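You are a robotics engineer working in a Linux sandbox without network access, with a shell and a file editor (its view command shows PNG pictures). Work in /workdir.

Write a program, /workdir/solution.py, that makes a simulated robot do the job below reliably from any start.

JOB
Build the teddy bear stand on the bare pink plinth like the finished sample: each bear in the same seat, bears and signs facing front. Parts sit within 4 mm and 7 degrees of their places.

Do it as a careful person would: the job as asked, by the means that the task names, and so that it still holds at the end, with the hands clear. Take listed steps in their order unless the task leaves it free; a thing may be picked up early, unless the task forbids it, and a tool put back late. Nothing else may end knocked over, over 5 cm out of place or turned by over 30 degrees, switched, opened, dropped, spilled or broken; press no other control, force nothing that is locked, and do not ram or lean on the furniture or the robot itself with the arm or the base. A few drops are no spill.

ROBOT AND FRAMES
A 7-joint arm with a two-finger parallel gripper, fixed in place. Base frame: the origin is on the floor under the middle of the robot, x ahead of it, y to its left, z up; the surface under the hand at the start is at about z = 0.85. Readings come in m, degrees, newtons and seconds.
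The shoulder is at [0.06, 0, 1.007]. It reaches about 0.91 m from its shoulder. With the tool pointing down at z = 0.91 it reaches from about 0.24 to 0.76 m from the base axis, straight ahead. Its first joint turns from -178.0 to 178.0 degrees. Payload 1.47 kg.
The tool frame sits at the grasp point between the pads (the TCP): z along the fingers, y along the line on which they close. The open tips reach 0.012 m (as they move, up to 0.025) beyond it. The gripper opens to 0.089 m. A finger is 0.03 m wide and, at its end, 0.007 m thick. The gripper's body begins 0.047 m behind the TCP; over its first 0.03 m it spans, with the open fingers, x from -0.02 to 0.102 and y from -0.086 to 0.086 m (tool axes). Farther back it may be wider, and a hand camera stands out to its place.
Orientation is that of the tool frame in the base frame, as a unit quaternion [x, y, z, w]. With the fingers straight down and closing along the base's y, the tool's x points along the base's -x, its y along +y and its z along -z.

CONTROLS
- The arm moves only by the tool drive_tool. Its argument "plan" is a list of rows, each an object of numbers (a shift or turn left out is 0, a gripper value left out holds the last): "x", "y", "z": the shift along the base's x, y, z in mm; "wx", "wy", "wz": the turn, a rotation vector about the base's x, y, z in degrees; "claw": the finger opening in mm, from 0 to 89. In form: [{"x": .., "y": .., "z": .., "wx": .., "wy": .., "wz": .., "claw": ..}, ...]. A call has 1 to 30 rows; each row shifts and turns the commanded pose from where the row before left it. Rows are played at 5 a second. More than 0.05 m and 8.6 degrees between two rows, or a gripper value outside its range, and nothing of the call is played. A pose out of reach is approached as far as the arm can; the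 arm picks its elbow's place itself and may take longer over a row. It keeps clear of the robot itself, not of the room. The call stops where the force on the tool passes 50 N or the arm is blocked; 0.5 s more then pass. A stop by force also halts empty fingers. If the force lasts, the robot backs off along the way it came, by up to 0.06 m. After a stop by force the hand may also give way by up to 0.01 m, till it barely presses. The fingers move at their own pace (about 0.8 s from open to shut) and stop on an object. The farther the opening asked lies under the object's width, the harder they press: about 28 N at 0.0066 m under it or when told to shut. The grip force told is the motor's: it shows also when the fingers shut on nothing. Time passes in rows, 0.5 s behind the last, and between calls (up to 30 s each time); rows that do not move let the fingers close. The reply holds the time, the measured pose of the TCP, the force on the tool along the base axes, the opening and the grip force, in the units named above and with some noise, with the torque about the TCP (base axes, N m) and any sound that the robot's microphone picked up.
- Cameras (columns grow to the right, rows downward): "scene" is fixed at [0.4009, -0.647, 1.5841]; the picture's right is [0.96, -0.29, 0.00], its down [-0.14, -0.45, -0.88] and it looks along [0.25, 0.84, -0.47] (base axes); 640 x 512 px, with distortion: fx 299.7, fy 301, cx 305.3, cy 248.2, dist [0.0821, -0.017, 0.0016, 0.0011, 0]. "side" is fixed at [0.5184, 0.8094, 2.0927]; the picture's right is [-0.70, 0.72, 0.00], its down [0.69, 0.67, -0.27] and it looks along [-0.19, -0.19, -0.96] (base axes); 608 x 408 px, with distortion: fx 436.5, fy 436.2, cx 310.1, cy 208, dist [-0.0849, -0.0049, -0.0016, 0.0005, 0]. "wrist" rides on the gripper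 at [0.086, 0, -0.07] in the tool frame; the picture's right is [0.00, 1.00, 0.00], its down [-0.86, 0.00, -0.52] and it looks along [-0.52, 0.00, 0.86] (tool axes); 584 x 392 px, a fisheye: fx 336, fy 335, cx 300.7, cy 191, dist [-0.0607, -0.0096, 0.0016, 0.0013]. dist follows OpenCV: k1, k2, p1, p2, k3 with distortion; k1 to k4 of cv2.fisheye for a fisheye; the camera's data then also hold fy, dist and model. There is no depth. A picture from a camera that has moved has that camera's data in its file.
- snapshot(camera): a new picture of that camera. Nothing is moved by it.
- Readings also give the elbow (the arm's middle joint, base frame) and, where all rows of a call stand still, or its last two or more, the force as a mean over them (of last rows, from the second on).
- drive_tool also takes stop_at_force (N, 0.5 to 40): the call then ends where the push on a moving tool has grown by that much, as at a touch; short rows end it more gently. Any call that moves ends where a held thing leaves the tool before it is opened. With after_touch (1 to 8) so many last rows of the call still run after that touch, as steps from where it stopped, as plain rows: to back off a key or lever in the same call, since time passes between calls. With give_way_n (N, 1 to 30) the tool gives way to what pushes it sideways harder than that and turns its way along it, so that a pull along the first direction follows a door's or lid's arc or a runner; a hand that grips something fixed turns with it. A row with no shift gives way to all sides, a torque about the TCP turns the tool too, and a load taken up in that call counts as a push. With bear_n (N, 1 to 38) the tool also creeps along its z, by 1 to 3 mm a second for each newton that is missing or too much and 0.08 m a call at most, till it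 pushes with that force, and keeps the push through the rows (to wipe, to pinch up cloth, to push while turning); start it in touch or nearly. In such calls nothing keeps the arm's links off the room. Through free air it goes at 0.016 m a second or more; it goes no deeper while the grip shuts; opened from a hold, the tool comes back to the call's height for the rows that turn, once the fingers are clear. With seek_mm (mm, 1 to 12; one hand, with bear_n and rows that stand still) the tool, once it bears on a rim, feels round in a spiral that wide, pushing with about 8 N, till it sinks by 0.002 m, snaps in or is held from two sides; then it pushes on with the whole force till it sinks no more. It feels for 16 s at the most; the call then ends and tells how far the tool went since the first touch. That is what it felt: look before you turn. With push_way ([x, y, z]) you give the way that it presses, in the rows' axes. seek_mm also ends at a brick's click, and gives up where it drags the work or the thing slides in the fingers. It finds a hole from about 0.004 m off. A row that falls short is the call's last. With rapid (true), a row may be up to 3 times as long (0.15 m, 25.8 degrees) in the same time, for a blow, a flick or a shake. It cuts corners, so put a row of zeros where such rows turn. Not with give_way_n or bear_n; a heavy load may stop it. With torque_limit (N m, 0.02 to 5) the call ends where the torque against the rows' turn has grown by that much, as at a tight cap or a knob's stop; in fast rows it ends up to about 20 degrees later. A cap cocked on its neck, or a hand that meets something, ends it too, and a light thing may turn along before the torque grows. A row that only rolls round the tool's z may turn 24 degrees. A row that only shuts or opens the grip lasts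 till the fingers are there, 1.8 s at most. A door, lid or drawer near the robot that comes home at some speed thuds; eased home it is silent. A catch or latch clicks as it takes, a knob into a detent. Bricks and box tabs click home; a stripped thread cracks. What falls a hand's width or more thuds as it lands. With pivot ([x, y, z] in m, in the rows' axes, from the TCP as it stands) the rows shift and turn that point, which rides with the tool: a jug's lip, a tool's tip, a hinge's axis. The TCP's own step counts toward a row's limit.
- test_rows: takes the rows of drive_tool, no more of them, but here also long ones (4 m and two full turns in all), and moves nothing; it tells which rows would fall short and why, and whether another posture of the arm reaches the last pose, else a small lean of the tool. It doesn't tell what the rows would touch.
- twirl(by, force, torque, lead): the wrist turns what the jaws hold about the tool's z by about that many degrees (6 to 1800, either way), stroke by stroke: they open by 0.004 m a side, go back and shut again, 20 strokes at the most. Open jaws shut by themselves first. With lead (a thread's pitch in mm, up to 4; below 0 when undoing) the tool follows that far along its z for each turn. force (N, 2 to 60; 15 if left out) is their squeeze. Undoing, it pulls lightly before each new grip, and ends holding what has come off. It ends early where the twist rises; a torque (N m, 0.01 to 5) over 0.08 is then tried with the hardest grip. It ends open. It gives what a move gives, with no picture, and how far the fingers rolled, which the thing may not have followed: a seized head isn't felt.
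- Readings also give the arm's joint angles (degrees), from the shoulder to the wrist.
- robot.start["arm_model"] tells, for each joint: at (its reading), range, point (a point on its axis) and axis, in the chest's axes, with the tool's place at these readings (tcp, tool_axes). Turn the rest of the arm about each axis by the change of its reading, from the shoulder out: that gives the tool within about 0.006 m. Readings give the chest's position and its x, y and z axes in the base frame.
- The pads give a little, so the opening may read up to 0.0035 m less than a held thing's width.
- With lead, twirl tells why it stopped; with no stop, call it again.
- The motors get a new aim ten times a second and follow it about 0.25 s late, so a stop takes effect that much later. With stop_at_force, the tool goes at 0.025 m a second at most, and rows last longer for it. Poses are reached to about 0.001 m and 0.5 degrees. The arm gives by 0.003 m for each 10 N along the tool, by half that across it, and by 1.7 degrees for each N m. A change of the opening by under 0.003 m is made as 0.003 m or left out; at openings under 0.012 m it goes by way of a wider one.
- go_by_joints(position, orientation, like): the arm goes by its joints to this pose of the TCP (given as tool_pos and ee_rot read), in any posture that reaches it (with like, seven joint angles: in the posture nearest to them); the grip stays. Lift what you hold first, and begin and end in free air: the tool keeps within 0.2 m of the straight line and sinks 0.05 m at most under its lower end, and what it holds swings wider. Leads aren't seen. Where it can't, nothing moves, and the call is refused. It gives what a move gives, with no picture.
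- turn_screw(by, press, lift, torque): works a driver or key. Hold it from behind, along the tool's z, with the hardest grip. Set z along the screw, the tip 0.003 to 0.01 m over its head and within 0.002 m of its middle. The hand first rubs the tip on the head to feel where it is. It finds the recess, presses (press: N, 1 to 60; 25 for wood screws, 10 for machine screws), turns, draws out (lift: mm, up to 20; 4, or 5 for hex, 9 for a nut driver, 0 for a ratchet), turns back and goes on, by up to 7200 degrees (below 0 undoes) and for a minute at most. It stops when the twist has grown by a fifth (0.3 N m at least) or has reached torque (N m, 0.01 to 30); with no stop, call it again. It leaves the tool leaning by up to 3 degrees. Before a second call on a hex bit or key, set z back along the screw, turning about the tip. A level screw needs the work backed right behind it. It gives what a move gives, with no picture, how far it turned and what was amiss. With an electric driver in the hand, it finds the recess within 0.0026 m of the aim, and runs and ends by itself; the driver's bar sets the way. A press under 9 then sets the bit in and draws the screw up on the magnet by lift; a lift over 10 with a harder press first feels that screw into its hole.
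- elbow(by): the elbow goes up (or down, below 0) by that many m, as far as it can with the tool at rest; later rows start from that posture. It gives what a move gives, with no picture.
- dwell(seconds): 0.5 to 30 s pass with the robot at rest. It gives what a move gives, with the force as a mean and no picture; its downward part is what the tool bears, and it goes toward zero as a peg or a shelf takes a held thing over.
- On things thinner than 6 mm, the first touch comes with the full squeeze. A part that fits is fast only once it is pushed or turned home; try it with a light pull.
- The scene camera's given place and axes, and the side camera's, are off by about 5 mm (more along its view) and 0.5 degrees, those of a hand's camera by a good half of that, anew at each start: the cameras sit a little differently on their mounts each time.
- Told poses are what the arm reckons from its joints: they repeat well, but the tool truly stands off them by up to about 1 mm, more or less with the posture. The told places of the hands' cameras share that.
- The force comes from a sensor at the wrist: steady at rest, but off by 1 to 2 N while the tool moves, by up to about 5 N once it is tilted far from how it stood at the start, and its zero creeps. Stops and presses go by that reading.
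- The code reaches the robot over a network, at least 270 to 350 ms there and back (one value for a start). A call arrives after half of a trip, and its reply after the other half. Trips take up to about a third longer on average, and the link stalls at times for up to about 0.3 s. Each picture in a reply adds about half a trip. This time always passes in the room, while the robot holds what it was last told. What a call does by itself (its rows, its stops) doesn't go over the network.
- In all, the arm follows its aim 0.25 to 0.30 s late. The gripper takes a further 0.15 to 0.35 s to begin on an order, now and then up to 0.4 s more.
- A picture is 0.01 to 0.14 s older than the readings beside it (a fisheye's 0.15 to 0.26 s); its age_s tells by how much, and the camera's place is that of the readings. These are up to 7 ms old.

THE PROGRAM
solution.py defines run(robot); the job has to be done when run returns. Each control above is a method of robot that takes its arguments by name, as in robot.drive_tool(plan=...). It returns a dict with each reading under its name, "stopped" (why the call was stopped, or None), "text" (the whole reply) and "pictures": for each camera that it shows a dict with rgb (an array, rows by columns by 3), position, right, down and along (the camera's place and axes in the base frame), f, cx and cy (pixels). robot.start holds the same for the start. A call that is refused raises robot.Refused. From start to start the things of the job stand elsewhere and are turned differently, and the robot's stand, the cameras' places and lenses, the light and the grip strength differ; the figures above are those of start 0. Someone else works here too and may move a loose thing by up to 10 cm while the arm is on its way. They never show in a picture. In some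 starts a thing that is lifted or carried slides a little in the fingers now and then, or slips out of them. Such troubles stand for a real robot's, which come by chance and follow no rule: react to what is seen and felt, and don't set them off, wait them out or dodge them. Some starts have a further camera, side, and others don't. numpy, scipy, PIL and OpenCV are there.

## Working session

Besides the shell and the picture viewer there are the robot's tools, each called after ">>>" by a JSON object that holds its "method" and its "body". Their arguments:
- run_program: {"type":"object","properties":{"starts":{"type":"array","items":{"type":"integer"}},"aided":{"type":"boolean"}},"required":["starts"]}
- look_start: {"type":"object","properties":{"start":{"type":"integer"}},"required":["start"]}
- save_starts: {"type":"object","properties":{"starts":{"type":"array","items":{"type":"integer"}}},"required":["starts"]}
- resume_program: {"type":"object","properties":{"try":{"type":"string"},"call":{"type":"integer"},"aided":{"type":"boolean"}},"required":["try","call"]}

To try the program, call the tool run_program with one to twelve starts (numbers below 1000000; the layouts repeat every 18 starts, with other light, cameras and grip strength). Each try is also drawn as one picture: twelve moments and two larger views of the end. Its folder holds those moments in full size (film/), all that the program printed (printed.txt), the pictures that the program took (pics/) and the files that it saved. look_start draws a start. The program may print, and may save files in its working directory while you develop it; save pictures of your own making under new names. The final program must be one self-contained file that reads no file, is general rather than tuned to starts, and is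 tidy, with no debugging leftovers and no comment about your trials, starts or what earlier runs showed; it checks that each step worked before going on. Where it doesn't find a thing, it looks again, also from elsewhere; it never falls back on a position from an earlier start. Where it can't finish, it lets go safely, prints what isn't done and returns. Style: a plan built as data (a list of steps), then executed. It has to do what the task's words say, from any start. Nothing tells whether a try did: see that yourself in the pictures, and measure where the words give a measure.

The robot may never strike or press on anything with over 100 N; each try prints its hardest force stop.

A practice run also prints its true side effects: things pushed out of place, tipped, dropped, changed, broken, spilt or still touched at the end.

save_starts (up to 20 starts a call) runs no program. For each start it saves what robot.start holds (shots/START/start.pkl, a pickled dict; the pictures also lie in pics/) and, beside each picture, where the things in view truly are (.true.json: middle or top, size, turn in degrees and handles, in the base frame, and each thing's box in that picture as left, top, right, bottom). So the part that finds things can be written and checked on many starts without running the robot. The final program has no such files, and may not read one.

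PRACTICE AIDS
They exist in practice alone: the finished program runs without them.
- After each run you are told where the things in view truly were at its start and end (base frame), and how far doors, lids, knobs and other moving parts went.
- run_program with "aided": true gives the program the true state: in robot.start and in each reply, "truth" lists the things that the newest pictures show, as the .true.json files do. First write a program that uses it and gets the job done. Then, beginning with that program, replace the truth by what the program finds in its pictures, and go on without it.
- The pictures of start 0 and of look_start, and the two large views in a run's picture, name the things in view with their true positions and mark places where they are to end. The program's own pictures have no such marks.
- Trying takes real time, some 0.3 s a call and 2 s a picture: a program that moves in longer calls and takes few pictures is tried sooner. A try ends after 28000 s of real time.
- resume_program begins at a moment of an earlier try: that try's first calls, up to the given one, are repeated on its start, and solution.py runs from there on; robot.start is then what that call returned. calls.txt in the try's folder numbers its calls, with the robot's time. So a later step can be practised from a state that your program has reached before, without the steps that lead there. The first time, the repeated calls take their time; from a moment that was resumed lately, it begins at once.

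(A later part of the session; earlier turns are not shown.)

View /tmp/m115.png

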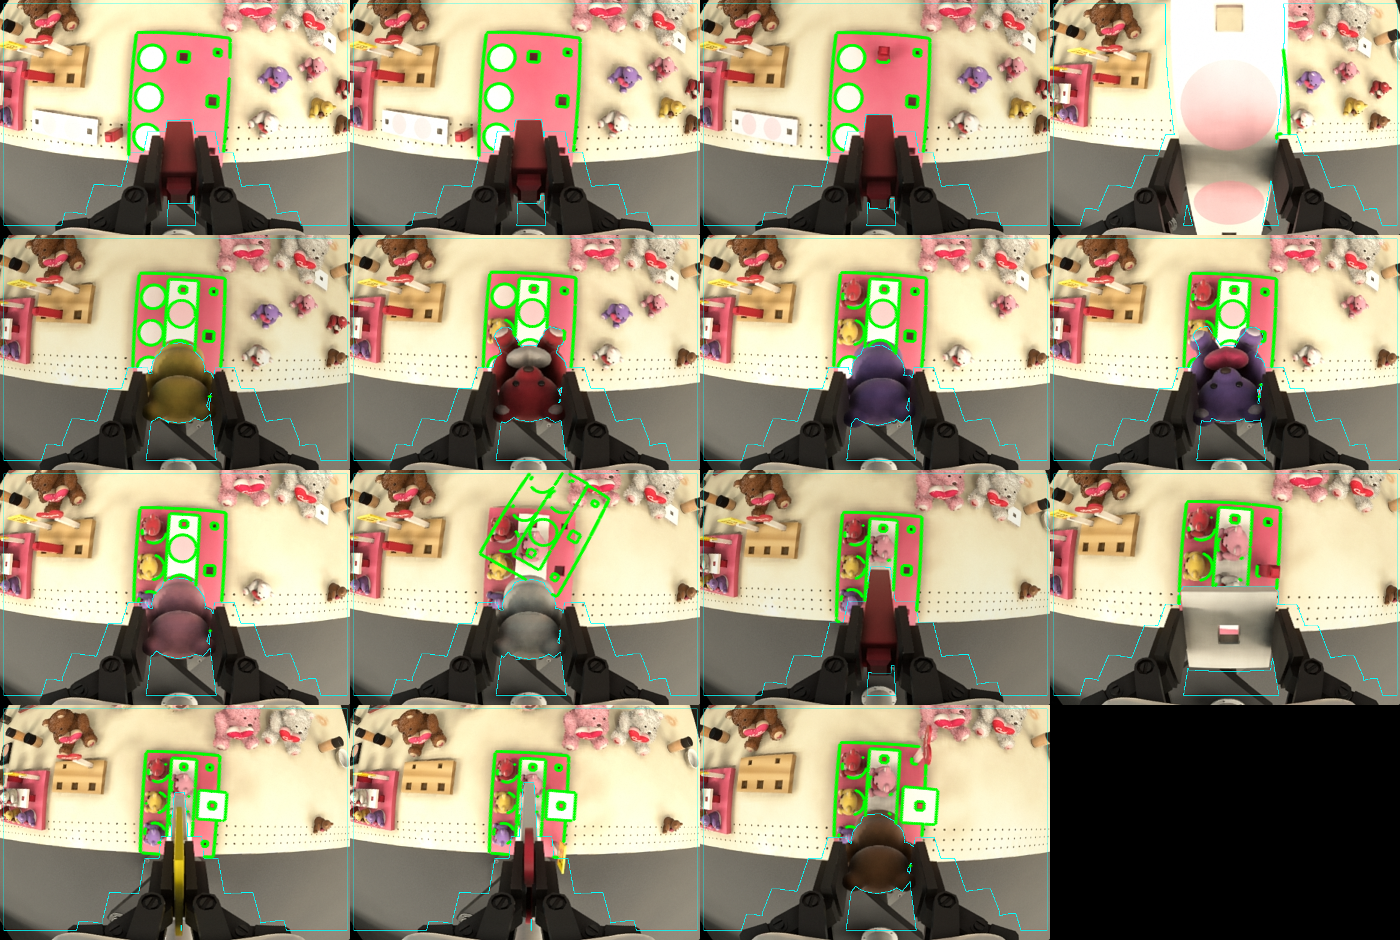

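```bash
cd /workdir && ls src dev && wc -l src/* && cat src/f_builder.py
```

```text
dev:
base.py
bearfit.py
bias.py
cam0.py
col.py
col2.py
d.sh
drops.py
dry.py
e1.py
e2.py
e3.py
e4.py
e5.py
ed.py
ev.sh
f.sh
fall.py
fall.sh
final_036.py
final_040.py
held_set.py
lay.py
lib.py
make.py
measure.py
mk.sh
mkresume.py
mont.py
partfit.py
replay.py
rolls.py
score.py
slides.py
stats.py
stock.py
t1.py
t10.py
t11.py
t2.py
t3.py
t4.py
t5.py
t6.py
t7.py
t8.py
t9.py
v1.py

src:
a_geometry.py
b_models.py
c_vision.py
d_scene.py
e_motion.py
f_builder.py
y_debug.py
   202 src/a_geometry.py
   255 src/b_models.py
   292 src/c_vision.py
   319 src/d_scene.py
   247 src/e_motion.py
   720 src/f_builder.py
    76 src/y_debug.py
  2111 total
# ---------------------------------------------------------------- moving and looking

@dataclass(eq=False)
class Hold:
    thing: Thing
    grip: Grip
    origin: np.ndarray  # where the part was taken from
    seat: np.ndarray  # its pose in the tool frame, as it was taken or last slid
    pose: np.ndarray  # the same, as the pictures since then refine it
    first: View  # a picture of it in that seat
    views: list = field(default_factory=list)

    FIRM = np.array([1.5 * MM, 0.5 * MM, 0.3 * MM, 0.3 * DEG, 0.3 * DEG, 0.4 * DEG])

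    def pads(self, view):
        return view.tool @ frame(origin=(0, 0, fingertip(self.grip.width) - PAD))

    def refine(self, view):
        """Fits the part to this picture and to the last two that have another background."""
        self.views = [old for old in self.views if gap(old.tool, view.tool)[0] > 8 * MM][-2:] + [view]
        views = [old.beside(view) for old in self.views]
        pose, _ = fit(self.thing.kind.shape, view.tool @ self.seat, views, self.FIRM, self.pads(view))
        self.pose = inv(view.tool) @ pose

    def unchanged(self, view):
        """Whether the edges within the part are where the first picture has them."""
        inside = self.first.silhouette(self.thing.kind.shape.at(self.first.tool @ self.pose), 4 * MM) & self.first.open
        grain = self.first.grain() * inside[..., None]
        fits = cv2.matchTemplate(np.pad(view.grain(), ((8, 8), (8, 8), (0, 0))), grain, cv2.TM_CCORR)
        print('    same', np.array(np.unravel_index(fits.argmax(), fits.shape)) - 8, round(float(fits.max() / ((grain ** 2).sum() + 1e-9)), 2), end=' ')  #D
        return fits[7:10, 7:10].max() >= max(fits.max(), 0.3 * (grain ** 2).sum())

    def reseat(self, view):
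        """Finds the part anew after a slide: it may have sunk or swung, and a round head may have turned."""
        kind, pose, (_, across, _, middle) = self.thing.kind, view.tool @ self.pose, self.pads(view)[:3].T
        about = frame(np.array([unit(np.cross(across, UP)), across, UP]).T, middle)
        slack = np.array([1 * MM, 1 * MM, 3 * MM, 1 * DEG, 2 * DEG, (0.5 if kind.sunk else 5) * DEG])

        def worth(seen):
            return seen.merit - np.dot(gap(seen.pose, pose), [3, 0.004])
        sightings = []
        for drop in np.r_[0:9:3, 9:45:5] * MM:
            poses = [pivoted(shifted(pose, -drop * UP), middle, angle * DEG * across) for angle in (0, -8, 8, -16, 16)]
            guess = max(poses, key=lambda guess: match(kind.shape, [guess], [view])[1] - 0.01 * gap(guess, pose)[1])
            sightings.append(judge(kind, guess, [view], slack, about=trued(about)))
        self.pose = self.seat = inv(view.tool) @ max(sightings, key=worth).pose
        self.first, self.views = view, []
        print('SLID %.2f %.2f' % (max(sightings, key=worth).colour, max(sightings, key=worth).outline), end=' ')  #D


class Mover:
    """Drives the arm and the fingers."""

    def __init__(self, robot):
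        self.robot, self.reading, self.tool = robot, robot.start, tool_pose(robot.start)
        self.arm, self.scene, self.held = Arm(robot.start), Scene(), None

    def room(self, *but):
        return Room(self.arm, self.scene, *but, self.held and self.held.thing)

    def follow(self, poses, step=0.045, claw=None, **guard):
        """Drives the tool through the poses and rests there. Gives why it was stopped, or None."""
        rows, last = [], self.tool
        for pose in poses:
            shift, turn = pose[:3, 3] - last[:3, 3], rotvec(pose[:3, :3] @ last[:3, :3].T) / DEG
            count = int(np.ceil(max(np.linalg.norm(shift) / step, np.linalg.norm(turn) / 8) - 1e-3))
            rows += [dict(zip(('x', 'y', 'z', 'wx', 'wy', 'wz'), np.round(np.r_[shift / MM, turn] / count, 3)))
                     for _ in range(count)]
            last = pose if count else last
        rows.append({'x': 0})
        if claw is not None:
            rows = [{**row, 'claw': claw / MM} for row in rows]
        for batch in np.array_split(rows, (len(rows) + 29) // 30):
            self.reading = self.robot.drive_tool(plan=list(batch), **guard)
            if self.reading['stopped']:
                break
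        reached = tool_pose(self.reading)
        distance, angle = gap(reached, last)
        self.tool = trued(last) if distance < 1.5 * MM and angle < 1 and not self.reading['stopped'] else reached
        return self.reading['stopped'] or ('the arm fell short' if distance > 6 * MM or angle > 3 else None)

    def move(self, poses, **options):
        stopped = self.follow(poses, **options)
        if stopped:
            raise Trouble(stopped)

    def claw(self, opening):
        self.reading = self.robot.drive_tool(plan=[{'claw': opening / MM}])

    def holding(self):
        return self.held is not None and self.reading['opening'] > 1.5 * MM

    def check_grip(self):
        if not self.holding() or self.reading['opening'] < self.held.grip.width / 2:
            raise Trouble(f'the {self.held.thing.name} has slipped')

    def body(self):
        hand = PALM + fingers(self.reading['opening'])
        return hand + self.held.thing.kind.bulk.at(self.held.pose) if self.held else hand

    def go(self, pose, **options):
        """Takes the hand to the pose by a clear route, a low one if it holds a part."""
        room, body = self.room(), self.body()
        way = room.route(self.tool, pose, body)
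        self.move(room.sag(way, body) if self.held else way, **options)

    @property
    def safe(self):
        """The height of the TCP at which the hand, and what it holds, is over everything however it is turned."""
        corners = self.held.thing.kind.bulk.at(self.held.pose).corners() if self.held else np.zeros(3)
        return TABLE + 0.26 + max(0.02, np.linalg.norm(corners, axis=-1).max())

    def above(self, pose):
        """A pose within reach high over this one; if need be the hand leans less there."""
        lean = unit(np.cross(pose[:3, 2], -UP)) * np.arccos(min(1, -pose[2, 2]))
        highs = (self.arm.raised(pivoted(pose, pose[:3, 3], share * lean), self.safe) for share in (0, 0.3, 0.6, 1))
        return next((high for high in highs if high is not None), shifted(pose, (self.safe - pose[2, 3]) * UP))

    def rise(self):
        if self.tool[2, 3] < self.safe - 0.015:
            try:
                self.go(self.above(self.tool))
            except Trouble:
                self.follow([shifted(self.tool, (self.safe - self.tool[2, 3]) * UP)], stop_at_force=10)

    def jump(self, pose):
        """Goes to the pose by the joints, with the elbow up. Gives whether the robot found a way."""
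        joints = self.arm.joints(pose)
        if joints is None:
            return False
        try:
            self.reading = self.robot.go_by_joints(position=list(pose[:3, 3]), like=list(joints / DEG),
                                                   orientation=list(Rotation.from_matrix(pose[:3, :3]).as_quat()))
        except self.robot.Refused:
            print('    refused', pose[:3, 3].round(3), (joints / DEG).round(), self.reading['joint angles'])  #D
            return False
        self.tool = tool_pose(self.reading)
        if self.reading['stopped']:
            raise Trouble(self.reading['stopped'])
        self.follow([])
        return True

    def fly(self, pose):
        """Takes the hand to a pose high over everything; if need be by way of one halfway there."""
        self.rise()
        bearing = np.clip((self.arm.polar(self.tool)[0] + self.arm.polar(pose)[0]) / 2, -80 * DEG, 80 * DEG)
        halfway = frame(hand_axes(bearing / DEG, 0), self.arm.point(bearing, 0.4, self.safe + 0.05))
        if not (self.jump(pose) or (self.jump(halfway) and self.jump(pose))):
            raise Trouble('the arm cannot get there')


class Lookout(Mover):
    """Keeps the scene up to date with the wrist camera."""
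    SETTLED = np.array([1.5 * MM, 1.5 * MM, 0.5 * MM, 0.1 * DEG, 0.1 * DEG, 0.5 * DEG])

    def __init__(self, robot):
        super().__init__(robot)
        self.camera = Camera(robot.start['pictures']['wrist'])
        self.survey = []  # the overviews from before the work begins

    def look(self):
        view = View(self.camera, self.robot.snapshot(camera='wrist')['pictures']['wrist'], self.reading)
        self.tool = shifted(view.tool, 0.6 * (self.tool - view.tool)[:3, 3])
        return view

    def look_at(self, target, ways):
        """Pictures of the target from high up, as near as can be to each (distance, turn from its bearing, slant)."""
        bearing, views = self.arm.polar(frame(origin=target))[0] / DEG, []
        aim = apply(self.camera.seat, np.array([0, -0.08, 1.0])) - self.camera.seat[:3, 3]
        options = lattice(np.arange(-0.08, 0.25, 0.04), np.arange(-60, 61, 15), np.arange(-36, 60, 6))
        for way in ways:
            for distance, turn, slant in way + options[np.argsort(np.linalg.norm(options / [0.08, 30, 15], axis=1))]:
                axes = hand_axes(bearing + turn, slant + 27)
                pose = frame(axes, target - axes @ (self.camera.seat[:3, 3] + distance * aim))
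                if pose[2, 3] > self.safe - 0.01 and self.arm.reaches(pose):
                    with contextlib.suppress(Trouble):
                        self.fly(pose)
                        views.append(self.look())
                    break
        return views

    def look_round(self, target):
        return self.look_at(target, [(0.36, -70, -28), (0.36, 0, 32), (0.36, 70, -28)])

    def sweep(self, bearings):
        """Pictures of the table at these bearings, by turns of its near and of its far part."""
        ways = itertools.cycle([(0.58, (0.46, 0, 20)), (0.68, (0.42, 0, -3))])
        return [view for bearing, (radius, way) in zip(bearings, ways)
                for view in self.look_at(self.arm.point(bearing * DEG, radius, TABLE), [way])]

    def look_over_table(self):
        return self.sweep(self.bearing + np.arange(-60, 61, 15))

    @property
    def bearing(self):
        return self.arm.polar(frame(origin=self.scene.plinth.middle))[0] / DEG

    def find_plinth(self):
        """Finds the plinth, and from it how the camera sits on its mount."""
        plinth, first = self.scene.plinth, self.arm.polar(self.tool)[0] / DEG
        View(self.camera, self.robot.start['pictures']['wrist'], self.robot.start)
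        self.claw(0.089)
        for aside in (0, 30, -30, 60, -60, 90, -90, 120, -120):
            seen = best_of(self.scene.leads(plinth, self.sweep([np.clip(first + aside, -120, 120)])))
            if seen.colour < 0.3:
                continue
            views = self.look_at(seen.pose[:3, 3], [(0.38, -80, -20), (0.38, 0, 0), (0.38, 80, -20)])
            seen = sight(PLINTH, turns(seen.pose, range(0, 360, 10)), views, 0.03) if views else best_of([])
            if seen.colour > 0.4:
                pose, outline = fit(PLINTH.shape, seen.pose, views, reaches=(10, 6, 4, 3, 2, 2), mount=True)
                print('plinth', pose[:3, 3], outline, self.camera.mount[:3, 3] / MM)  #D
                if outline > 0.65:
                    plinth.pose, self.survey = pose, views
                    return
                self.camera.mount = np.eye(4)
        raise Trouble('the plinth was not found')

    def study_sample(self, point):
        """Which bear has which seat and which sign which socket, if the sample stands near this point; else None."""
        pose, views = frame(origin=(*point[:2], TABLE)), []
        for way in ((0.42, 0, 35), (0.42, 35, 25), (0.42, -35, 45)):
            views += self.look_at(pose[:3, 3] + 0.08 * UP, [way])
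            seen = sight(SAMPLE, turns(pose, range(0, 360, 20)), views, 0.15) if views else best_of([])
            if seen.likely:
                pose = seen.pose
                seated, lead = read_sample(pose, views, BEARS, SEATS)
                posted, sign_lead = read_sample(pose, views, SIGNS, SIGN_SOCKETS)
                print('sample', [n[:3] for n in seated + posted], np.round([lead, sign_lead, seen.colour, seen.outline], 2))  #D
                if min(lead, sign_lead) > 0.25:
                    self.scene.sample.pose = pose
                    self.survey += views
                    return seated, posted
        return None

    def find_sample(self):
        for aside in (0, 55, -55, 90, -90):
            if aside:
                far = self.arm.point(np.clip(self.bearing + aside, -120, 120) * DEG, 0.85, TABLE)
                self.survey += self.look_at(far, [(0.55, 0, 40)])
            for point in blobs('plinth', TABLE + SAMPLE.patch[0], SAMPLE.patch[1], self.survey)[:3]:
                layout = np.linalg.norm(point - self.scene.plinth.middle) > 0.18 and self.study_sample(point)
                if layout:
                    return layout
        raise Trouble('the sample could not be read')

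    def take_stock(self):
        """Finds all things and maps the table. Gives the sample's bears and signs."""
        self.find_plinth()
        self.survey += self.look_over_table()
        layout = self.find_sample()
        things = sorted(self.scene.things, key=lambda thing: (bool(thing.kind.grips), -thing.kind.middle[2]))
        for sure in (True, False):
            for thing in things:
                if thing.pose is None:
                    leads = self.scene.leads(thing, self.survey)
                    seen = best_of(leads) if sure else self.follow_up(thing, leads, self.survey, fallen=False)
                    thing.lose(self.scene.plinth.pose)
                    thing.met = seen.certain if sure else seen.likely
                    if thing.met:
                        thing.pose = thing.first = seen.pose
        self.scene.carve(self.survey)
        return layout

    def follow_up(self, thing, leads, views, fallen):
        """The best sighting after a closer look at the doubtful leads. The new pictures are added to the views."""
        sightings = []
        for seen in leads[:3]:
            if seen.merit + 0.2 < best_of(sightings).merit:
                break
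            if not seen.certain:
                point = apply(seen.pose, thing.kind.patch[0] * UP)
                close = self.look_round(point)
                views += close
                again = self.scene.examine(thing, point, close, fallen)
                seen = best_of([seen, again]) if again.outline > 0.3 and gap(seen.pose, again.pose)[0] < 0.01 else again
< truncated lines 343-507 >
...f (np.greater(gap(held.pose, inv(held.grip.pose)), (4 * MM, 4)).any()
                    and self.room().room_for(held.grip, [shifted(tool, -height * UP), tool]) < 0.5 * MM):
                raise Trouble(f'the {held.thing.name} has slid too far in the fingers')
            if looks == 4 or (looks and distance < 2.5 * MM and angle < skew):
                return shifted(self.tool, (goal - part)[:3, 3])
            if distance > 2.5 * MM or angle > skew:
                self.move([shifted(tool, max(0, part[2, 3] - goal[2, 3]) * UP), tool], step=0.005, stop_at_force=8)
            self.check_plinth([self.look_held()])

    def lower(self, over, height, force):
        """Lowers the held part from this pose till it is borne; gives how much higher that is than expected."""
        self.follow([over, shifted(over, -(height + 8 * MM) * UP)], step=0.003, stop_at_force=force)
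        high = self.tool[2, 3] - over[2, 3] + height
        print('    seated', round(high / MM, 1), self.reading['ft_force'])  #D
        self.check_grip()
        if not self.reading['stopped'] and high < -7 * MM:
            raise Trouble(f'nothing bears the {self.held.thing.name}')
        return high

    def put(self, place):
        """Sets the held part at this place on the plinth."""
        thing, plinth = self.held.thing, self.scene.plinth
        sunk = thing.kind.sunk
        if not self.check_plinth([self.hover(plinth.pose @ place)]):
            if not (self.refind_plinth(self.look_at(plinth.middle, [(0.4, 0, 0)]))
                    or self.refind_plinth(self.look_round(plinth.middle))):
                raise Trouble('the plinth is not where it was')
            self.hover(plinth.pose @ place)
        self.line_up(place, sunk + HOVER)
        height = sunk + 3 * MM
        for aside in self.HOPS if sunk else self.HOPS[:2]:
            high = self.lower(shifted(self.line_up(place, height), aside), height, 6 if sunk else 4)
            if high < max(sunk / 2, 5 * MM):
                self.let_go(plinth.pose @ place)
                return
            self.move([shifted(self.tool, max(height - high, 3 * MM) * UP)])
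        raise Trouble(f'the {thing.name} did not go home')

    def set_down(self, pose):
        """Sets the held part at this pose on the table or in the holder."""
        lift = self.held.thing.kind.lift
        self.hover(pose)
        self.move([shifted(pose, lift) @ inv(self.held.pose)], step=0.005, stop_at_force=8)
        self.look_held()
        over = shifted(pose, lift) @ inv(self.held.pose)
        for aside in self.HOPS[:8]:
            self.move([over], step=0.012)
            if self.lower(shifted(over, aside), lift[2], 4) < 8 * MM:
                self.let_go(pose)
                return
        raise Trouble(f'something is under the {self.held.thing.name}')

    def let_go(self, pose):
        """Leaves the held part where it is borne, and checks that it stands at this pose."""
        thing, ways = self.held.thing, [shifted(self.tool, 0.045 * UP), backed(self.tool, 0.045)]
        self.claw(self.room().spread(self.held.grip, [self.tool, ways[0]])[0])
        self.held, thing.pose = None, pose
        rooms = [self.room().clearance(self.body(), self.arm.sweep(self.tool, away)) for away in ways]
        back = self.tool[2, 2] > -np.cos(45 * DEG) and rooms[1] > rooms[0] - MM and self.arm.reaches(ways[1])
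        self.move([ways[int(back)]], step=0.02)
        if not self.check(thing, [self.look()]):
            raise Trouble(f'the {thing.name} is not seen where it was put')

    def do(self, move):
        self.taken[move.thing.name].append(move.thing.pose @ move.grip.pose)
        self.pick(move.thing, move.grip)
        self.leave(move.place)

    def leave(self, pose):
        if self.scene.on_plinth(pose[:3, 3]) and upright(pose):
            self.put(inv(self.scene.plinth.pose) @ pose)
        else:
            self.set_down(pose)

    def parking(self):
        """A place for the held part: where it came from, else the nearest that is free."""
        room, kind, part = self.room(), self.held.thing.kind, self.tool @ self.held.pose
        places = [place for lie in [np.eye(4), kind.rest_like(part)] for place in room.free_places(kind, lie)]
        places.sort(key=lambda place: np.dot(gap(place, part), [500, 1]))
        for place in [self.held.origin] * (not self.scene.on_plinth(self.held.origin[:3, 3])) + places:
            if room.room_for(self.held.grip, [place @ inv(self.held.pose)]) > MM:
                return place
        raise Trouble('there is no free place')

    def free_hand(self):
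        """Sets down whatever the fingers still hold, and takes the hand up."""
        if self.held:
            self.claw(0)
        if self.holding():
            with contextlib.suppress(Trouble):
                self.move([shifted(self.tool, self.held.thing.kind.lift)], step=0.012)
                self.set_down(self.parking())
        if self.holding():
            self.follow([shifted(self.tool, (TABLE - self.tool[2, 3]) * UP)], step=0.004, stop_at_force=4)
            self.claw(min(self.reading['opening'] + 0.012, 0.089))
        if self.held:
            self.held.thing.lose(self.tool @ self.held.pose)
            self.held = None
        self.follow([shifted(self.tool, 0.03 * UP)], step=0.012)
        self.rise()
        self.claw(0.089)

    # ---- what comes next

    def goal(self, step):
        return self.scene.plinth.pose @ step.place

    def in_place(self, step):
        thing = self.scene.parts[step.part]
        limits, places = thing.kind.play, thing.kind.alike(self.goal(step))
        return thing.pose is not None and any(np.less(gap(thing.pose, place), limits).all() for place in places)

    def bearers(self):
        """The parts that are known to be in place because they bear others that are."""
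        names = set()
        for step in reversed(self.plan):
            if step.part in names or self.in_place(step):
                names.update(step.needs)
        return names

    def open_steps(self):
        return [step for step in self.plan if step.part not in self.bearers() and not self.in_place(step)]

    def given_up(self):
        return {name for name, part in self.scene.parts.items()
                if self.tries[name] >= self.TRIES or part.searches >= self.SEARCHES}

    def ready(self, step):
        """Whether what bears the part is in place, and nothing else lies where it is to go."""
        waiting = {other.part for other in self.open_steps()}
        place = self.scene.parts[step.part].kind.bulk.at(self.goal(step))
        others = [self.scene.parts[name] for name in waiting - {step.part}]
        return waiting.isdisjoint(step.needs) and all(
            place.distance(apply(other.pose, other.kind.skin)).min() > 0 for other in others if other.pose is not None)

    def due(self, patient):
        """The steps that may come next, in the plan's order."""
        steps = {step.part: step for step in self.open_steps() if step.part not in self.given_up()}
        return [step for step in steps.values() if self.ready(step) and not (patient and steps.keys() & step.after)]

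    def astray(self):
        """The steps whose parts are on the plinth but not in their places, from the top down."""
        heights = {thing.name: thing.middle[2] for thing in self.scene.others() if self.scene.on_plinth(thing.middle)}
        steps = [step for step in self.open_steps() if step.part in heights.keys() - self.given_up()]
        return sorted(steps, key=lambda step: -heights[step.part])

    def stations(self, step, room):
        """Where the part may go next, and on from there: its place, upright somewhere else, somewhere as it lies."""
        thing, place = self.scene.parts[step.part], self.goal(step)
        kind, ready = thing.kind, self.ready(step)
        if ready and (upright(thing.pose) or kind.lettered):
            yield kind.alike(place), []
        standing = kind.alike(place, 4) * ready if kind.lettered else room.free_places(kind, np.eye(4))
        yield standing, kind.alike(place) if ready and upright(thing.pose) else []
        if standing and kind.holds and not upright(thing.pose):
            yield room.free_places(kind, kind.rest_like(thing.pose)), standing

    def move_for(self, step, least, anyhow, without=()):
        """A move with this much room round the hand that takes the part to its place or nearer to that; or None."""
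        thing = self.scene.parts[step.part]
        if thing.pose is None:
            self.search(thing, [])
        if thing.pose is None or (anyhow and (upright(thing.pose) or not thing.kind.holds)):
            return None
        room, kind = self.room(thing, *without), thing.kind
        ways = [grip for grip in (kind.makeshifts if anyhow else kind.grips_at)(thing.pose)
                if room.room_to_take(kind, grip, thing.pose) > least]
        for places, goals in self.stations(step, room) if ways else ():
            if places and not (anyhow and upright(places[0])):
                if move := room.choose(thing, ways, places, goals, least, self.taken[step.part]):
                    return move
        print('    no grip', thing.name, least, anyhow, len(ways))  #D
        return None

    def first_move(self, steps, levels, without=()):
        """The first move for any of the steps, level by level."""
        moves = (self.move_for(step, *level, without) for level, step in itertools.product(levels, steps))
        return next(filter(None, moves), None)

    def blockers(self, step):
        """As few other parts as have to go for there to be a move for this step; none if that would not help."""
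        thing, fixed = self.scene.parts[step.part], self.bearers() | {step.part, *step.needs}

        def distance(part):
            return min(np.linalg.norm(part.middle - end) for end in (thing.middle, self.goal(step)[:3, 3]))
        parts = [part for name, part in self.scene.parts.items()
                 if name not in fixed and part.pose is not None and upright(part.pose) and distance(part) < 0.25]
        if not self.first_move([step], self.ROOMY[1:], parts):
            return []
        for part in sorted(parts, key=distance, reverse=True):
            fewer = [other for other in parts if other is not part]
            parts = fewer if self.first_move([step], self.ROOMY[1:], fewer) else parts
        return parts

    def make_room(self, steps):
        """A move that sets a part aside which is in the way of one of the steps; or None."""
        for step in (step for step in steps if self.scene.parts[step.part].pose is not None):
            for part in self.blockers(step):
                room, kind = self.room(part), part.kind
                places = [part.first] if kind.lettered else room.free_places(kind, np.eye(4))
                places = [place for place in places if place is not None and gap(place, part.pose)[0] > 0.08]
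                if move := room.choose(part, kind.grips, places, [], 2 * MM, self.taken[part.name]):
                    self.stuck = step
                    self.tries[step.part] += 1
                    self.tries[part.name] -= 1
                    print('make room for', step.part)  #D
                    return move
        return None

    def next_move(self):
        """The first due move with room to spare; else a neighbour's, one with less room, or one that makes room."""
        astray, first, due, parts = self.astray(), self.due(patient=True), self.due(patient=False), self.scene.parts
        stuck = [step for step in astray + due if step is self.stuck][:1]
        near = [step for step in due
                if any(np.linalg.norm(parts[step.part].middle - parts[other.part].middle) < 0.18 for other in first)]
        return (self.first_move(astray, self.ROOMY + self.TIGHT)
                or self.first_move(stuck, self.ROOMY) or self.make_room(stuck)
                or self.first_move(first, self.ROOMY) or self.first_move(near, self.ROOMY[1:] + self.TIGHT)
                or self.make_room(astray + first) or self.first_move(due, self.ROOMY[1:] + self.TIGHT))

    # ---- the whole

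    def audit(self, point):
        """Looks round this point, checks the parts near it, and searches for what is lost."""
        views = self.look_round(point)
        if np.linalg.norm(self.scene.plinth.middle - point) < 0.2:
            self.refind_plinth(views)
        spared = self.bearers() | self.given_up()
        parts = [part for name, part in self.scene.parts.items() if name not in spared]
        lost = [part for part in parts if part.pose is None]
        missed = [part for part in parts
                  if part not in lost and np.linalg.norm(part.middle - point) < 0.2 and self.missed(part, views)]
        for part in missed:
            part.lose(part.pose)
        for part in lost + missed:
            if part in missed:
                part.pose = part.last
                if not self.scene.taken(part, part.pose) and not self.missed(part, views):
                    continue
                part.lose(part.last)
            self.search(part, views if np.linalg.norm(part.middle - point) < 0.12 else [])

    def work(self):
        """Makes the moves that can be made; looks round after any trouble, and where a part came off the stand."""
        while move := self.next_move():
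            print(move.thing.name, self.reading['clock'])  #D
            self.tries[move.thing.name] += 1
            origin = move.thing.middle
            try:
                self.do(move)
                if self.scene.on_plinth(origin):
                    self.audit(origin)
            except (Trouble, self.robot.Refused) as trouble:
                print(f'{move.thing.name}: {trouble}')
                self.free_hand()
                self.audit(move.thing.middle)

    def run(self):
        try:
            self.plan = make_plan(*self.take_stock())
            for step in self.plan:
                self.scene.parts[step.part].home = step.place
            for _ in range(4):
                self.work()
                print('final look', self.reading['clock'])  #D
                for step in self.due(patient=False):
                    self.audit(self.scene.parts[step.part].middle)
                self.audit(self.scene.plinth.middle + 0.06 * UP)
                if not self.due(patient=False) and not self.astray():
                    break
        except Exception as trouble:  # whatever ends the work, the hand has to let go safely
            import traceback; traceback.print_exc(file=sys.stdout)  #D
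            print(f'Stopped: {trouble}')
            self.free_hand()
        missing = [step.part for step in self.open_steps()] if self.plan else list(self.scene.parts)
        print(f'Not in place: {", ".join(missing)}.' if missing else 'The stand is built.')


def run(robot):
    return debug_run(robot)  #D
    Builder(robot).run()
```

```bash
cd /workdir && sed -n 285,470p src/f_builder.py
```

```text
            views = views + more()
            if views:
                leads = self.scene.leads(thing, views, fallen=bool(thing.kind.grips))
                seen = best_of([seen, self.follow_up(thing, leads, views, fallen=bool(thing.kind.grips))])
            if seen.good or (seen.likely and gap(seen.pose, thing.last)[0] < 4 * MM):
                break
        thing.searches += 1
        if seen.likely:
            thing.pose, thing.met, thing.searches = seen.pose, True, 0
            self.scene.clutter = self.scene.clutter[thing.kind.bulk.at(seen.pose).distance(self.scene.clutter) > 0.015]
            print('    found', thing.name, round(seen.colour, 2), round(seen.outline, 2), self.robot.off(thing, seen.pose))  #D

    def check(self, thing, views):
        """Whether the pictures show the thing about where it was; if so, it is there from now on."""
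        kind, hiding, standing = thing.kind, self.scene.hiding(thing, thing.pose), upright(thing.pose)
        sides, about = 2 if kind.lettered else kind.sides, frame(origin=thing.middle)
        seen = judge(kind, thing.pose, views, RESTING if standing else LYING, hiding, about)
        poses = turns(thing.pose, range(0, 360 // sides, 15) if standing else (0, -10, 10))
        moved = sight(kind, poses, views, 0.015 if kind.holds else kind.shape.half[0, 0], hiding)
        if moved.merit > seen.merit + 0.05:
            seen = moved
            seen.pose = min(kind.alike(seen.pose, sides), key=lambda pose: gap(pose, thing.pose)[1])
        print('    check', thing.name, round(seen.colour, 2), round(seen.outline, 2), 'moved %.1f mm %.1f deg' % tuple(np.array(gap(seen.pose, thing.pose)) * [1000, 1]), self.robot.off(thing, seen.pose))  #D
        unmoved = np.less(gap(seen.pose, thing.pose), (2 * MM, 3)).all() and seen.possible
        if seen.likely or unmoved:
            thing.pose = seen.pose
        return seen.likely or unmoved

    def check_plinth(self, views):
        """Whether the pictures show the plinth where it was; if clearly so, its pose is taken from them."""
        plinth, held = self.scene.plinth, self.held
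        carried = held and held.thing.kind.shape.at(self.tool @ held.pose).blank()
        pose, outline = fit(self.scene.stand().shape, plinth.pose, views, self.SETTLED, None, carried, (4, 3, 2, 2))
        print('    plinth', round(outline, 2), ((pose - plinth.pose)[:3, 3] / MM).round(1), round(gap(pose, plinth.pose)[1], 2))  #D
        if outline > (0.55 if len(views) > 2 else 0.7):
            self.scene.move_plinth(pose)
        return outline > 0.45

    def refind_plinth(self, views):
        """Whether these overviews show the plinth at its last place or round that; if so, its pose is taken."""
        plinth, stand, held = self.scene.plinth, self.scene.stand(), self.held
        for view in views if held else ():
            view.open &= ~view.silhouette(held.thing.kind.shape.at(view.tool @ held.pose), 0.01)
        if not views or self.check_plinth(views):
            return bool(views)
        pose, _ = match(stand.shape, turns(plinth.pose, range(-90, 91, 10)), views, slides(0.15, 15))
        pose, outline = fit(stand.shape, sight(stand, turns(pose, (0, -5, 5)), views, 0.015).pose, views)
        print('    plinth again', round(_, 2), round(outline, 2), gap(pose, plinth.pose))  #D
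        if outline > 0.5:
            self.scene.move_plinth(pose)
        return outline > 0.5

    def look_held(self):
        """A picture, from which it is also taken how the part sits in the fingers."""
        self.check_grip()
        held, view = self.held, self.look()
        if not held.unchanged(view):
            held.reseat(view)
        held.refine(view)
        change = inv(held.pads(view)) @ view.tool @ held.pose @ held.grip.pose @ inv(view.tool) @ held.pads(view)  #D
        print((change[:3, 3] / MM).round(1), (rotvec(change[:3, :3]) / DEG).round(1), self.robot.off(held.thing, view.tool @ held.pose))  #D
        return view

    def missed(self, thing, views):
        """Whether the pictures have a good view of the thing's place and do not show it there."""
        seeing = [view for view in best_views(thing.middle, views) if self.scene.exposed(thing, view) > 0.4]
        return len(seeing) > 1 and not self.check(thing, seeing)


# ---------------------------------------------------------------- the job

@dataclass
class Step:
    part: str
    place: np.ndarray  # on the plinth
    needs: tuple = ()  # the parts that bear it
    after: tuple = ()  # the parts that it would be in the way of


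def make_plan(seated, posted):
    """The steps from the ground up, given the sample's bears seat by seat and its signs socket by socket."""
    def frame_step(name, **order):
        return Step(name, FRAME[name][1], **order)
    middle_tier = ('long step', *seated[3:5])
    return [
        frame_step('left post'),
        frame_step('right post'),
        frame_step('long step', needs=('left post', 'right post')),
        *(Step(bear, seat, after=('long step',)) for bear, seat in zip(seated[:3], SEATS[:3])),
        *(Step(bear, seat, needs=('long step',), after=seated[:3]) for bear, seat in zip(seated[3:5], SEATS[3:5])),
        frame_step('tall post', after=middle_tier),
        frame_step('square step', needs=('tall post',), after=middle_tier),
        *(Step(sign, socket) for sign, socket in zip(posted, SIGN_SOCKETS)),
        Step(seated[5], SEATS[5], needs=('square step',)),
    ]


class Builder(Lookout):
    """Works through the plan."""
    TRIES, SEARCHES = 12, 4  # for each part
    ROOMY = [(6 * MM, False), (3 * MM, False), (3 * MM, True)]  # room round the hand, and whether any grip will do
    TIGHT = [(0.5 * MM, False), (0.5 * MM, True)]
    HOPS = [radius * MM * euler(z=angle)[0] for radius, count in ((0, 3), (0.9, 5), (1.8, 8), (2.8, 10))
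            for angle in np.arange(count) * 360 / count]  # where to try a part that meets the rim of its hole

    def __init__(self, robot):
        super().__init__(robot)
        self.plan, self.tries = [], collections.Counter()
        self.stuck = None  # the step for which other parts are being moved aside
        self.taken = collections.defaultdict(list)  # for each part, the tool's poses in which it was to be taken

    # ---- one part

    def pick(self, thing, grip):
        take = thing.pose @ grip.pose
        opening, _ = self.room(thing).spread(grip, [take, backed(take, 0.025)])
        self.fly(self.above(backed(take, APPROACH)))
        view = self.look()
        if view.shows(thing.middle) and not self.check(thing, [view]):
            raise Trouble(f'the {thing.name} is not where it was')
        self.go(backed(thing.pose @ grip.pose, APPROACH), claw=opening)
        if not self.check(thing, [self.look()]) or gap(thing.pose @ grip.pose, take)[1] > 12:
            raise Trouble(f'the {thing.name} is not as it was')
        take = thing.pose @ grip.pose
        self.move([backed(take, APPROACH - 0.005)])
        self.move([take], step=0.005, stop_at_force=8)
        if not self.check(thing, [self.look()]) or np.greater(gap(thing.pose @ grip.pose, take), (4 * MM, 8)).any():
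            raise Trouble(f'the {thing.name} has moved')
        self.move([thing.pose @ grip.pose], step=0.005, stop_at_force=8)
        self.claw(0)
        print('    grip', self.reading['opening'], round(grip.width, 4), self.reading['grasp_force'], self.reading['ft_force'])  #D
        width = self.reading['opening']
        if width < MM or abs(width - grip.width) > (5 if upright(thing.pose) else 9) * MM:
            self.claw(opening)
            raise Trouble(f'the fingers did not close on the {thing.name} as they should')
        self.held = Hold(thing, grip, thing.pose, inv(grip.pose), inv(grip.pose), self.look())
        thing.lose(thing.pose)
        self.move([shifted(self.tool, thing.kind.lift if upright(thing.last) else 6 * MM * UP)], step=0.012)
        self.check_grip()

    def hover(self, pose):
        """Carries the held part to over this pose, high enough for one that has slid down, and looks at it there."""
        low = shifted(pose, self.held.thing.kind.lift) @ inv(self.held.pose)
        high = shifted(low, 0.02 * UP)
        self.go(high if self.arm.reaches(high) and self.room().clearance(self.body(), [high]) > 3 * MM else low)
        return self.look_held()

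    def line_up(self, place, height):
        """Brings the held part to this height over its place, guided by the camera; gives the tool's pose for it."""
        held, plinth = self.held, self.scene.plinth
        skew = min(1, 0.5 * MM / held.thing.kind.bulk.half[0, 0] / DEG) if held.thing.kind.sunk else 2
        for looks in range(5):
            part, goal = self.tool @ held.pose, shifted(plinth.pose @ place, height * UP)
            distance, angle = gap(part, goal)
            tool = goal @ inv(held.pose) if angle > skew else shifted(self.tool, (goal - part)[:3, 3])
            if (np.greater(gap(held.pose, inv(held.grip.pose)), (4 * MM, 4)).any()
                    and self.room().room_for(held.grip, [shifted(tool, -height * UP), tool]) < 0.5 * MM):
                raise Trouble(f'the {held.thing.name} has slid too far in the fingers')
            if looks == 4 or (looks and distance < 2.5 * MM and angle < skew):
                return shifted(self.tool, (goal - part)[:3, 3])
            if distance > 2.5 * MM or angle > skew:
                self.move([shifted(tool, max(0, part[2, 3] - goal[2, 3]) * UP), tool], step=0.005, stop_at_force=8)
            self.check_plinth([self.look_held()])

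    def lower(self, over, height, force):
        """Lowers the held part from this pose till it is borne; gives how much higher that is than expected."""
        self.follow([over, shifted(over, -(height + 8 * MM) * UP)], step=0.003, stop_at_force=force)
        high = self.tool[2, 3] - over[2, 3] + height
        print('    seated', round(high / MM, 1), self.reading['ft_force'])  #D
        self.check_grip()
        if not self.reading['stopped'] and high < -7 * MM:
            raise Trouble(f'nothing bears the {self.held.thing.name}')
        return high

    def put(self, place):
        """Sets the held part at this place on the plinth."""
        thing, plinth = self.held.thing, self.scene.plinth
        sunk = thing.kind.sunk
        if not self.check_plinth([self.hover(plinth.pose @ place)]):
            if not (self.refind_plinth(self.look_at(plinth.middle, [(0.4, 0, 0)]))
                    or self.refind_plinth(self.look_round(plinth.middle))):
                raise Trouble('the plinth is not where it was')
            self.hover(plinth.pose @ place)
        self.line_up(place, sunk + HOVER)
        height = sunk + 3 * MM
        for aside in self.HOPS if sunk else self.HOPS[:2]:
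```

```bash
cd /workdir && cat src/y_debug.py dev/make.py dev/ed.py; cat /tmp/t11.py
```

```text
import pickle, sys, traceback, time as _time
class Logged:
    NAMES = {'plinth': 'bear stand plinth', 'sample': 'finished sample', 'holder': 'post holder', 'left post': 'short post', 'right post': 'short post'}
    def __init__(s, robot):
        s.robot, s.start, s.Refused, s.log, s.truth, s.n = robot, robot.start, robot.Refused, [('start', {}, s.pack(robot.start))], robot.start.get('truth'), 0
    def pack(s, r):
        r = dict(r); r['pictures'] = {k: {**p, 'rgb': cv2.imencode('.png', p['rgb'])[1]} for k, p in (r.get('pictures') or {}).items() if k == 'wrist'}
        return r
    def __getattr__(s, name):
        def call(**kw):
            if s.log[-1][2].get('clock', 0) - s.start['clock'] > MODE.get('cap', 2400): raise SystemExit('cap')
            r = getattr(s.robot, name)(**kw); s.log.append((name, kw, s.pack(r)))
            if name == 'snapshot':
                s.truth = r.get('truth'); print('  [pic %d call %d]' % (s.n, len(s.log) - 1)); s.n += 1
            if r.get('stopped'): print('  [call %d stopped: %s]' % (len(s.log) - 1, r['stopped'][:45]))
            snd = [l for l in r['text'].split('\n') if 'sound' in l or 'heard' in l]
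            if snd: print('  [call %d %s]' % (len(s.log) - 1, snd))
            return r
        return call
    def off(s, thing, pose):
        name = s.NAMES.get(thing.name, 'pocket bear' if 'bear' in thing.name else thing.name)
        c = thing.kind.bulk.at(pose).corners().reshape(-1, 3); c = apply(pose, np.array([0, 0, thing.kind.bulk.corners()[..., 2].max() / 2]))
        ts = [t for t in s.truth or [] if t['name'] == name]
        if not ts: return ''
        t = min(ts, key=lambda t: np.linalg.norm(c - t['centre'])); sym = 360 / thing.kind.sides
        return 'TRUE off %s yaw %.1f tilt %s' % (((c - t['centre']) / MM).round(1), (np.arctan2(pose[1, 0], pose[0, 0]) / DEG - t.get('yaw', 0) + sym / 2) % sym - sym / 2, t.get('tilt'))
    def __enter__(s):
        s.out = sys.stdout; sys.stdout = open('debug.txt', 'w', buffering=1); s.t = _time.process_time()
    def __exit__(s, kind, err, tb):
        if err: traceback.print_exception(err, file=sys.stdout)
        sys.stdout = s.out; print(open('debug.txt').read().strip().split('\n')[-1][:200]); pickle.dump(s.log, open('log.pkl', 'wb'))
        print('cpu', round(_time.process_time() - s.t), 'pics', s.n, repr(err))
        return True

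MODE = {}
def debug_run(robot):
    robot = Logged(robot); S = []
    class B(Builder):
        def next_move(b):
            S.append(dict(step=None, call=len(robot.log) - 1, poses={t.name: (t.pose, t.last) for t in b.scene.things}, clutter=b.scene.clutter, bare=b.scene.bare,
                          mount=b.camera.mount, tool=b.tool, plan=[(p.part, p.place, p.needs, p.after) for p in b.plan]))
            pickle.dump(S, open('states.pkl', 'wb'))
            if MODE.get('survey'):
                for t in b.scene.things: print(t.name, t.pose is not None)
                raise SystemExit
            return super().next_move()
        def put(b, place):
            b.force = MODE.get('overview'); return super().put(place)
        def check_plinth(b, views):
            if getattr(b, 'force', 0): b.force = 0; return False
            return super().check_plinth(views)
        def go(b, pose, **k):
            name = b.held and b.held.thing.name
            if name in drops and np.linalg.norm((pose - b.tool)[:2, 3]) > 0.05:
                drops.remove(name); path = b.room().sag(b.room().route(b.tool, pose, b.body()), b.body())
                first = next(i for i, p in enumerate(path) if np.linalg.norm((p - b.tool)[:2, 3]) > 0.02)
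                n = first + int(rng.random() ** 2 * MODE.get('far', 1) * (len(path) - first)); print('INJECT drop', name, n, len(path))
                b.move(path[:n + 1]); b.claw(min(.089, b.reading['opening'] + .012)); b.robot.dwell(seconds=1); raise Trouble('the held thing left the tool')
            return super().go(pose, **k)
    rng = 'state' in MODE or np.random.default_rng(int(robot.start['pictures']['wrist']['rgb'].sum()) + MODE.get('salt', 0))
    drops = [str(rng.choice(group)) for group in MODE.get('drop', [])]
    with robot:
        if 'state' not in MODE: return B(robot).run()
        import base64, zlib
        x = pickle.loads(zlib.decompress(base64.b64decode(MODE['state'])))
        robot.start = {**x['start'], **robot.start, 'pictures': robot.snapshot(camera='wrist')['pictures']}
        b = B(robot); b.camera.mount, b.camera.tints, b.camera.seats, b.camera.level = x['camera']
        for t in b.scene.things: t.pose, t.last = x['poses'][t.name]; t.first = x['first'].get(t.name)
        b.scene.clutter, b.scene.bare = x['clutter'], x['bare']
        def stock():
            b.plan = make_plan(*x['layout'])
            for p in b.plan: b.scene.parts[p.part].home = p.place
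            b.free_hand(); b.audit(b.scene.parts[x["lost"]].middle); return x['layout']
        b.take_stock = stock; b.run()
import glob,sys
final=sys.argv[1:]==['final']
src=''.join(open(f).read() for f in sorted(glob.glob('/workdir/src/[a-x]_*.py' if final else '/workdir/src/[a-y]_*.py')))
if final: src=''.join(l for l in src.splitlines(True) if not l.rstrip().endswith('#D'))
if not final and sys.argv[1:]: src=src.replace('MODE = {}','MODE = '+sys.argv[1])
open('/workdir/solution.py','w').write(src); compile(src,'s','exec'); print(len(src.splitlines()),'lines')
def sub(f,a,b):
    s=open(f).read(); assert s.count(a)==1,(f,a,s.count(a)); open(f,'w').write(s.replace(a,b))
def cut(f,a,b,new):
    s=open(f).read(); i=s.index(a); j=s.index(b,i) if b else len(s); open(f,'w').write(s[:i]+new+s[j:])
G,M,V,S,E,F,Y=['/workdir/src/'+n+'.py' for n in 'a_geometry b_models c_vision d_scene e_motion f_builder y_debug'.split()]
exec(open('/workdir/dev/lib.py').read())
import re,io
run,s=41,int(sys.argv[1]); rng=np.random.default_rng(0)
cam,V,L=views(run,s); d=f'/workdir/runs/{run:03d}_start{s}'; S=pickle.load(open(d+'/states.pkl','rb')); n=0; ims=[]
for l in open(d+'/debug.txt'):
    m=re.match(r'\s*\[pic (\d+)',l)
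    if m: n=int(m[1])
    m=re.match(r'([a-z]+ [a-z]+) [\d.]+$',l)
    if m: name=m[1]
    if 'plinth again' in l:
        out=[]
        for k in range(4):
            v=V[n]; i=max(j for j,x in enumerate(S) if x['call']<=v.call); sc,arm,x=scene_of(run,s,i); cam.mount=x['mount']; th=sc.parts[name]
            took=[u for u in V if u.call>x['call']][3]; seat=inv(took.tool)@th.pose if th.pose is not None else inv(took.tool)@frame(origin=took.tool[:3,3]-.15*UP); th.pose=None
            true=sc.plinth.pose; a=rng.uniform(0,6.28); r=rng.uniform(.02,.13)*(k>0)
            sc.move_plinth(shifted(turns(true,[rng.uniform(-30,30)*(k>0)])[0],np.array([np.cos(a),np.sin(a),0])*r))
            b=Lookout.__new__(Lookout); b.scene=sc; b.held=Hold(th,None,None,seat,seat,None); b.tool=v.tool; t=time.time(); o=io.StringIO()
            with contextlib.redirect_stdout(o): ok=b.refind_plinth([v])
            w=o.getvalue().split('\n'); out.append('%s %s %d %.1f'%(w[0].split()[1],'/'.join(w[1].split()[2:4]),ok,gap(sc.plinth.pose,true)[0]*1000))
        print(name,' | '.join(out),round(time.time()-t,1),flush=True); ims.append(draw(v,[sc.stand().shape.at(sc.plinth.pose)],z=.6,mask=True))
sheet(ims,4,f'/tmp/m{s}.png')
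```

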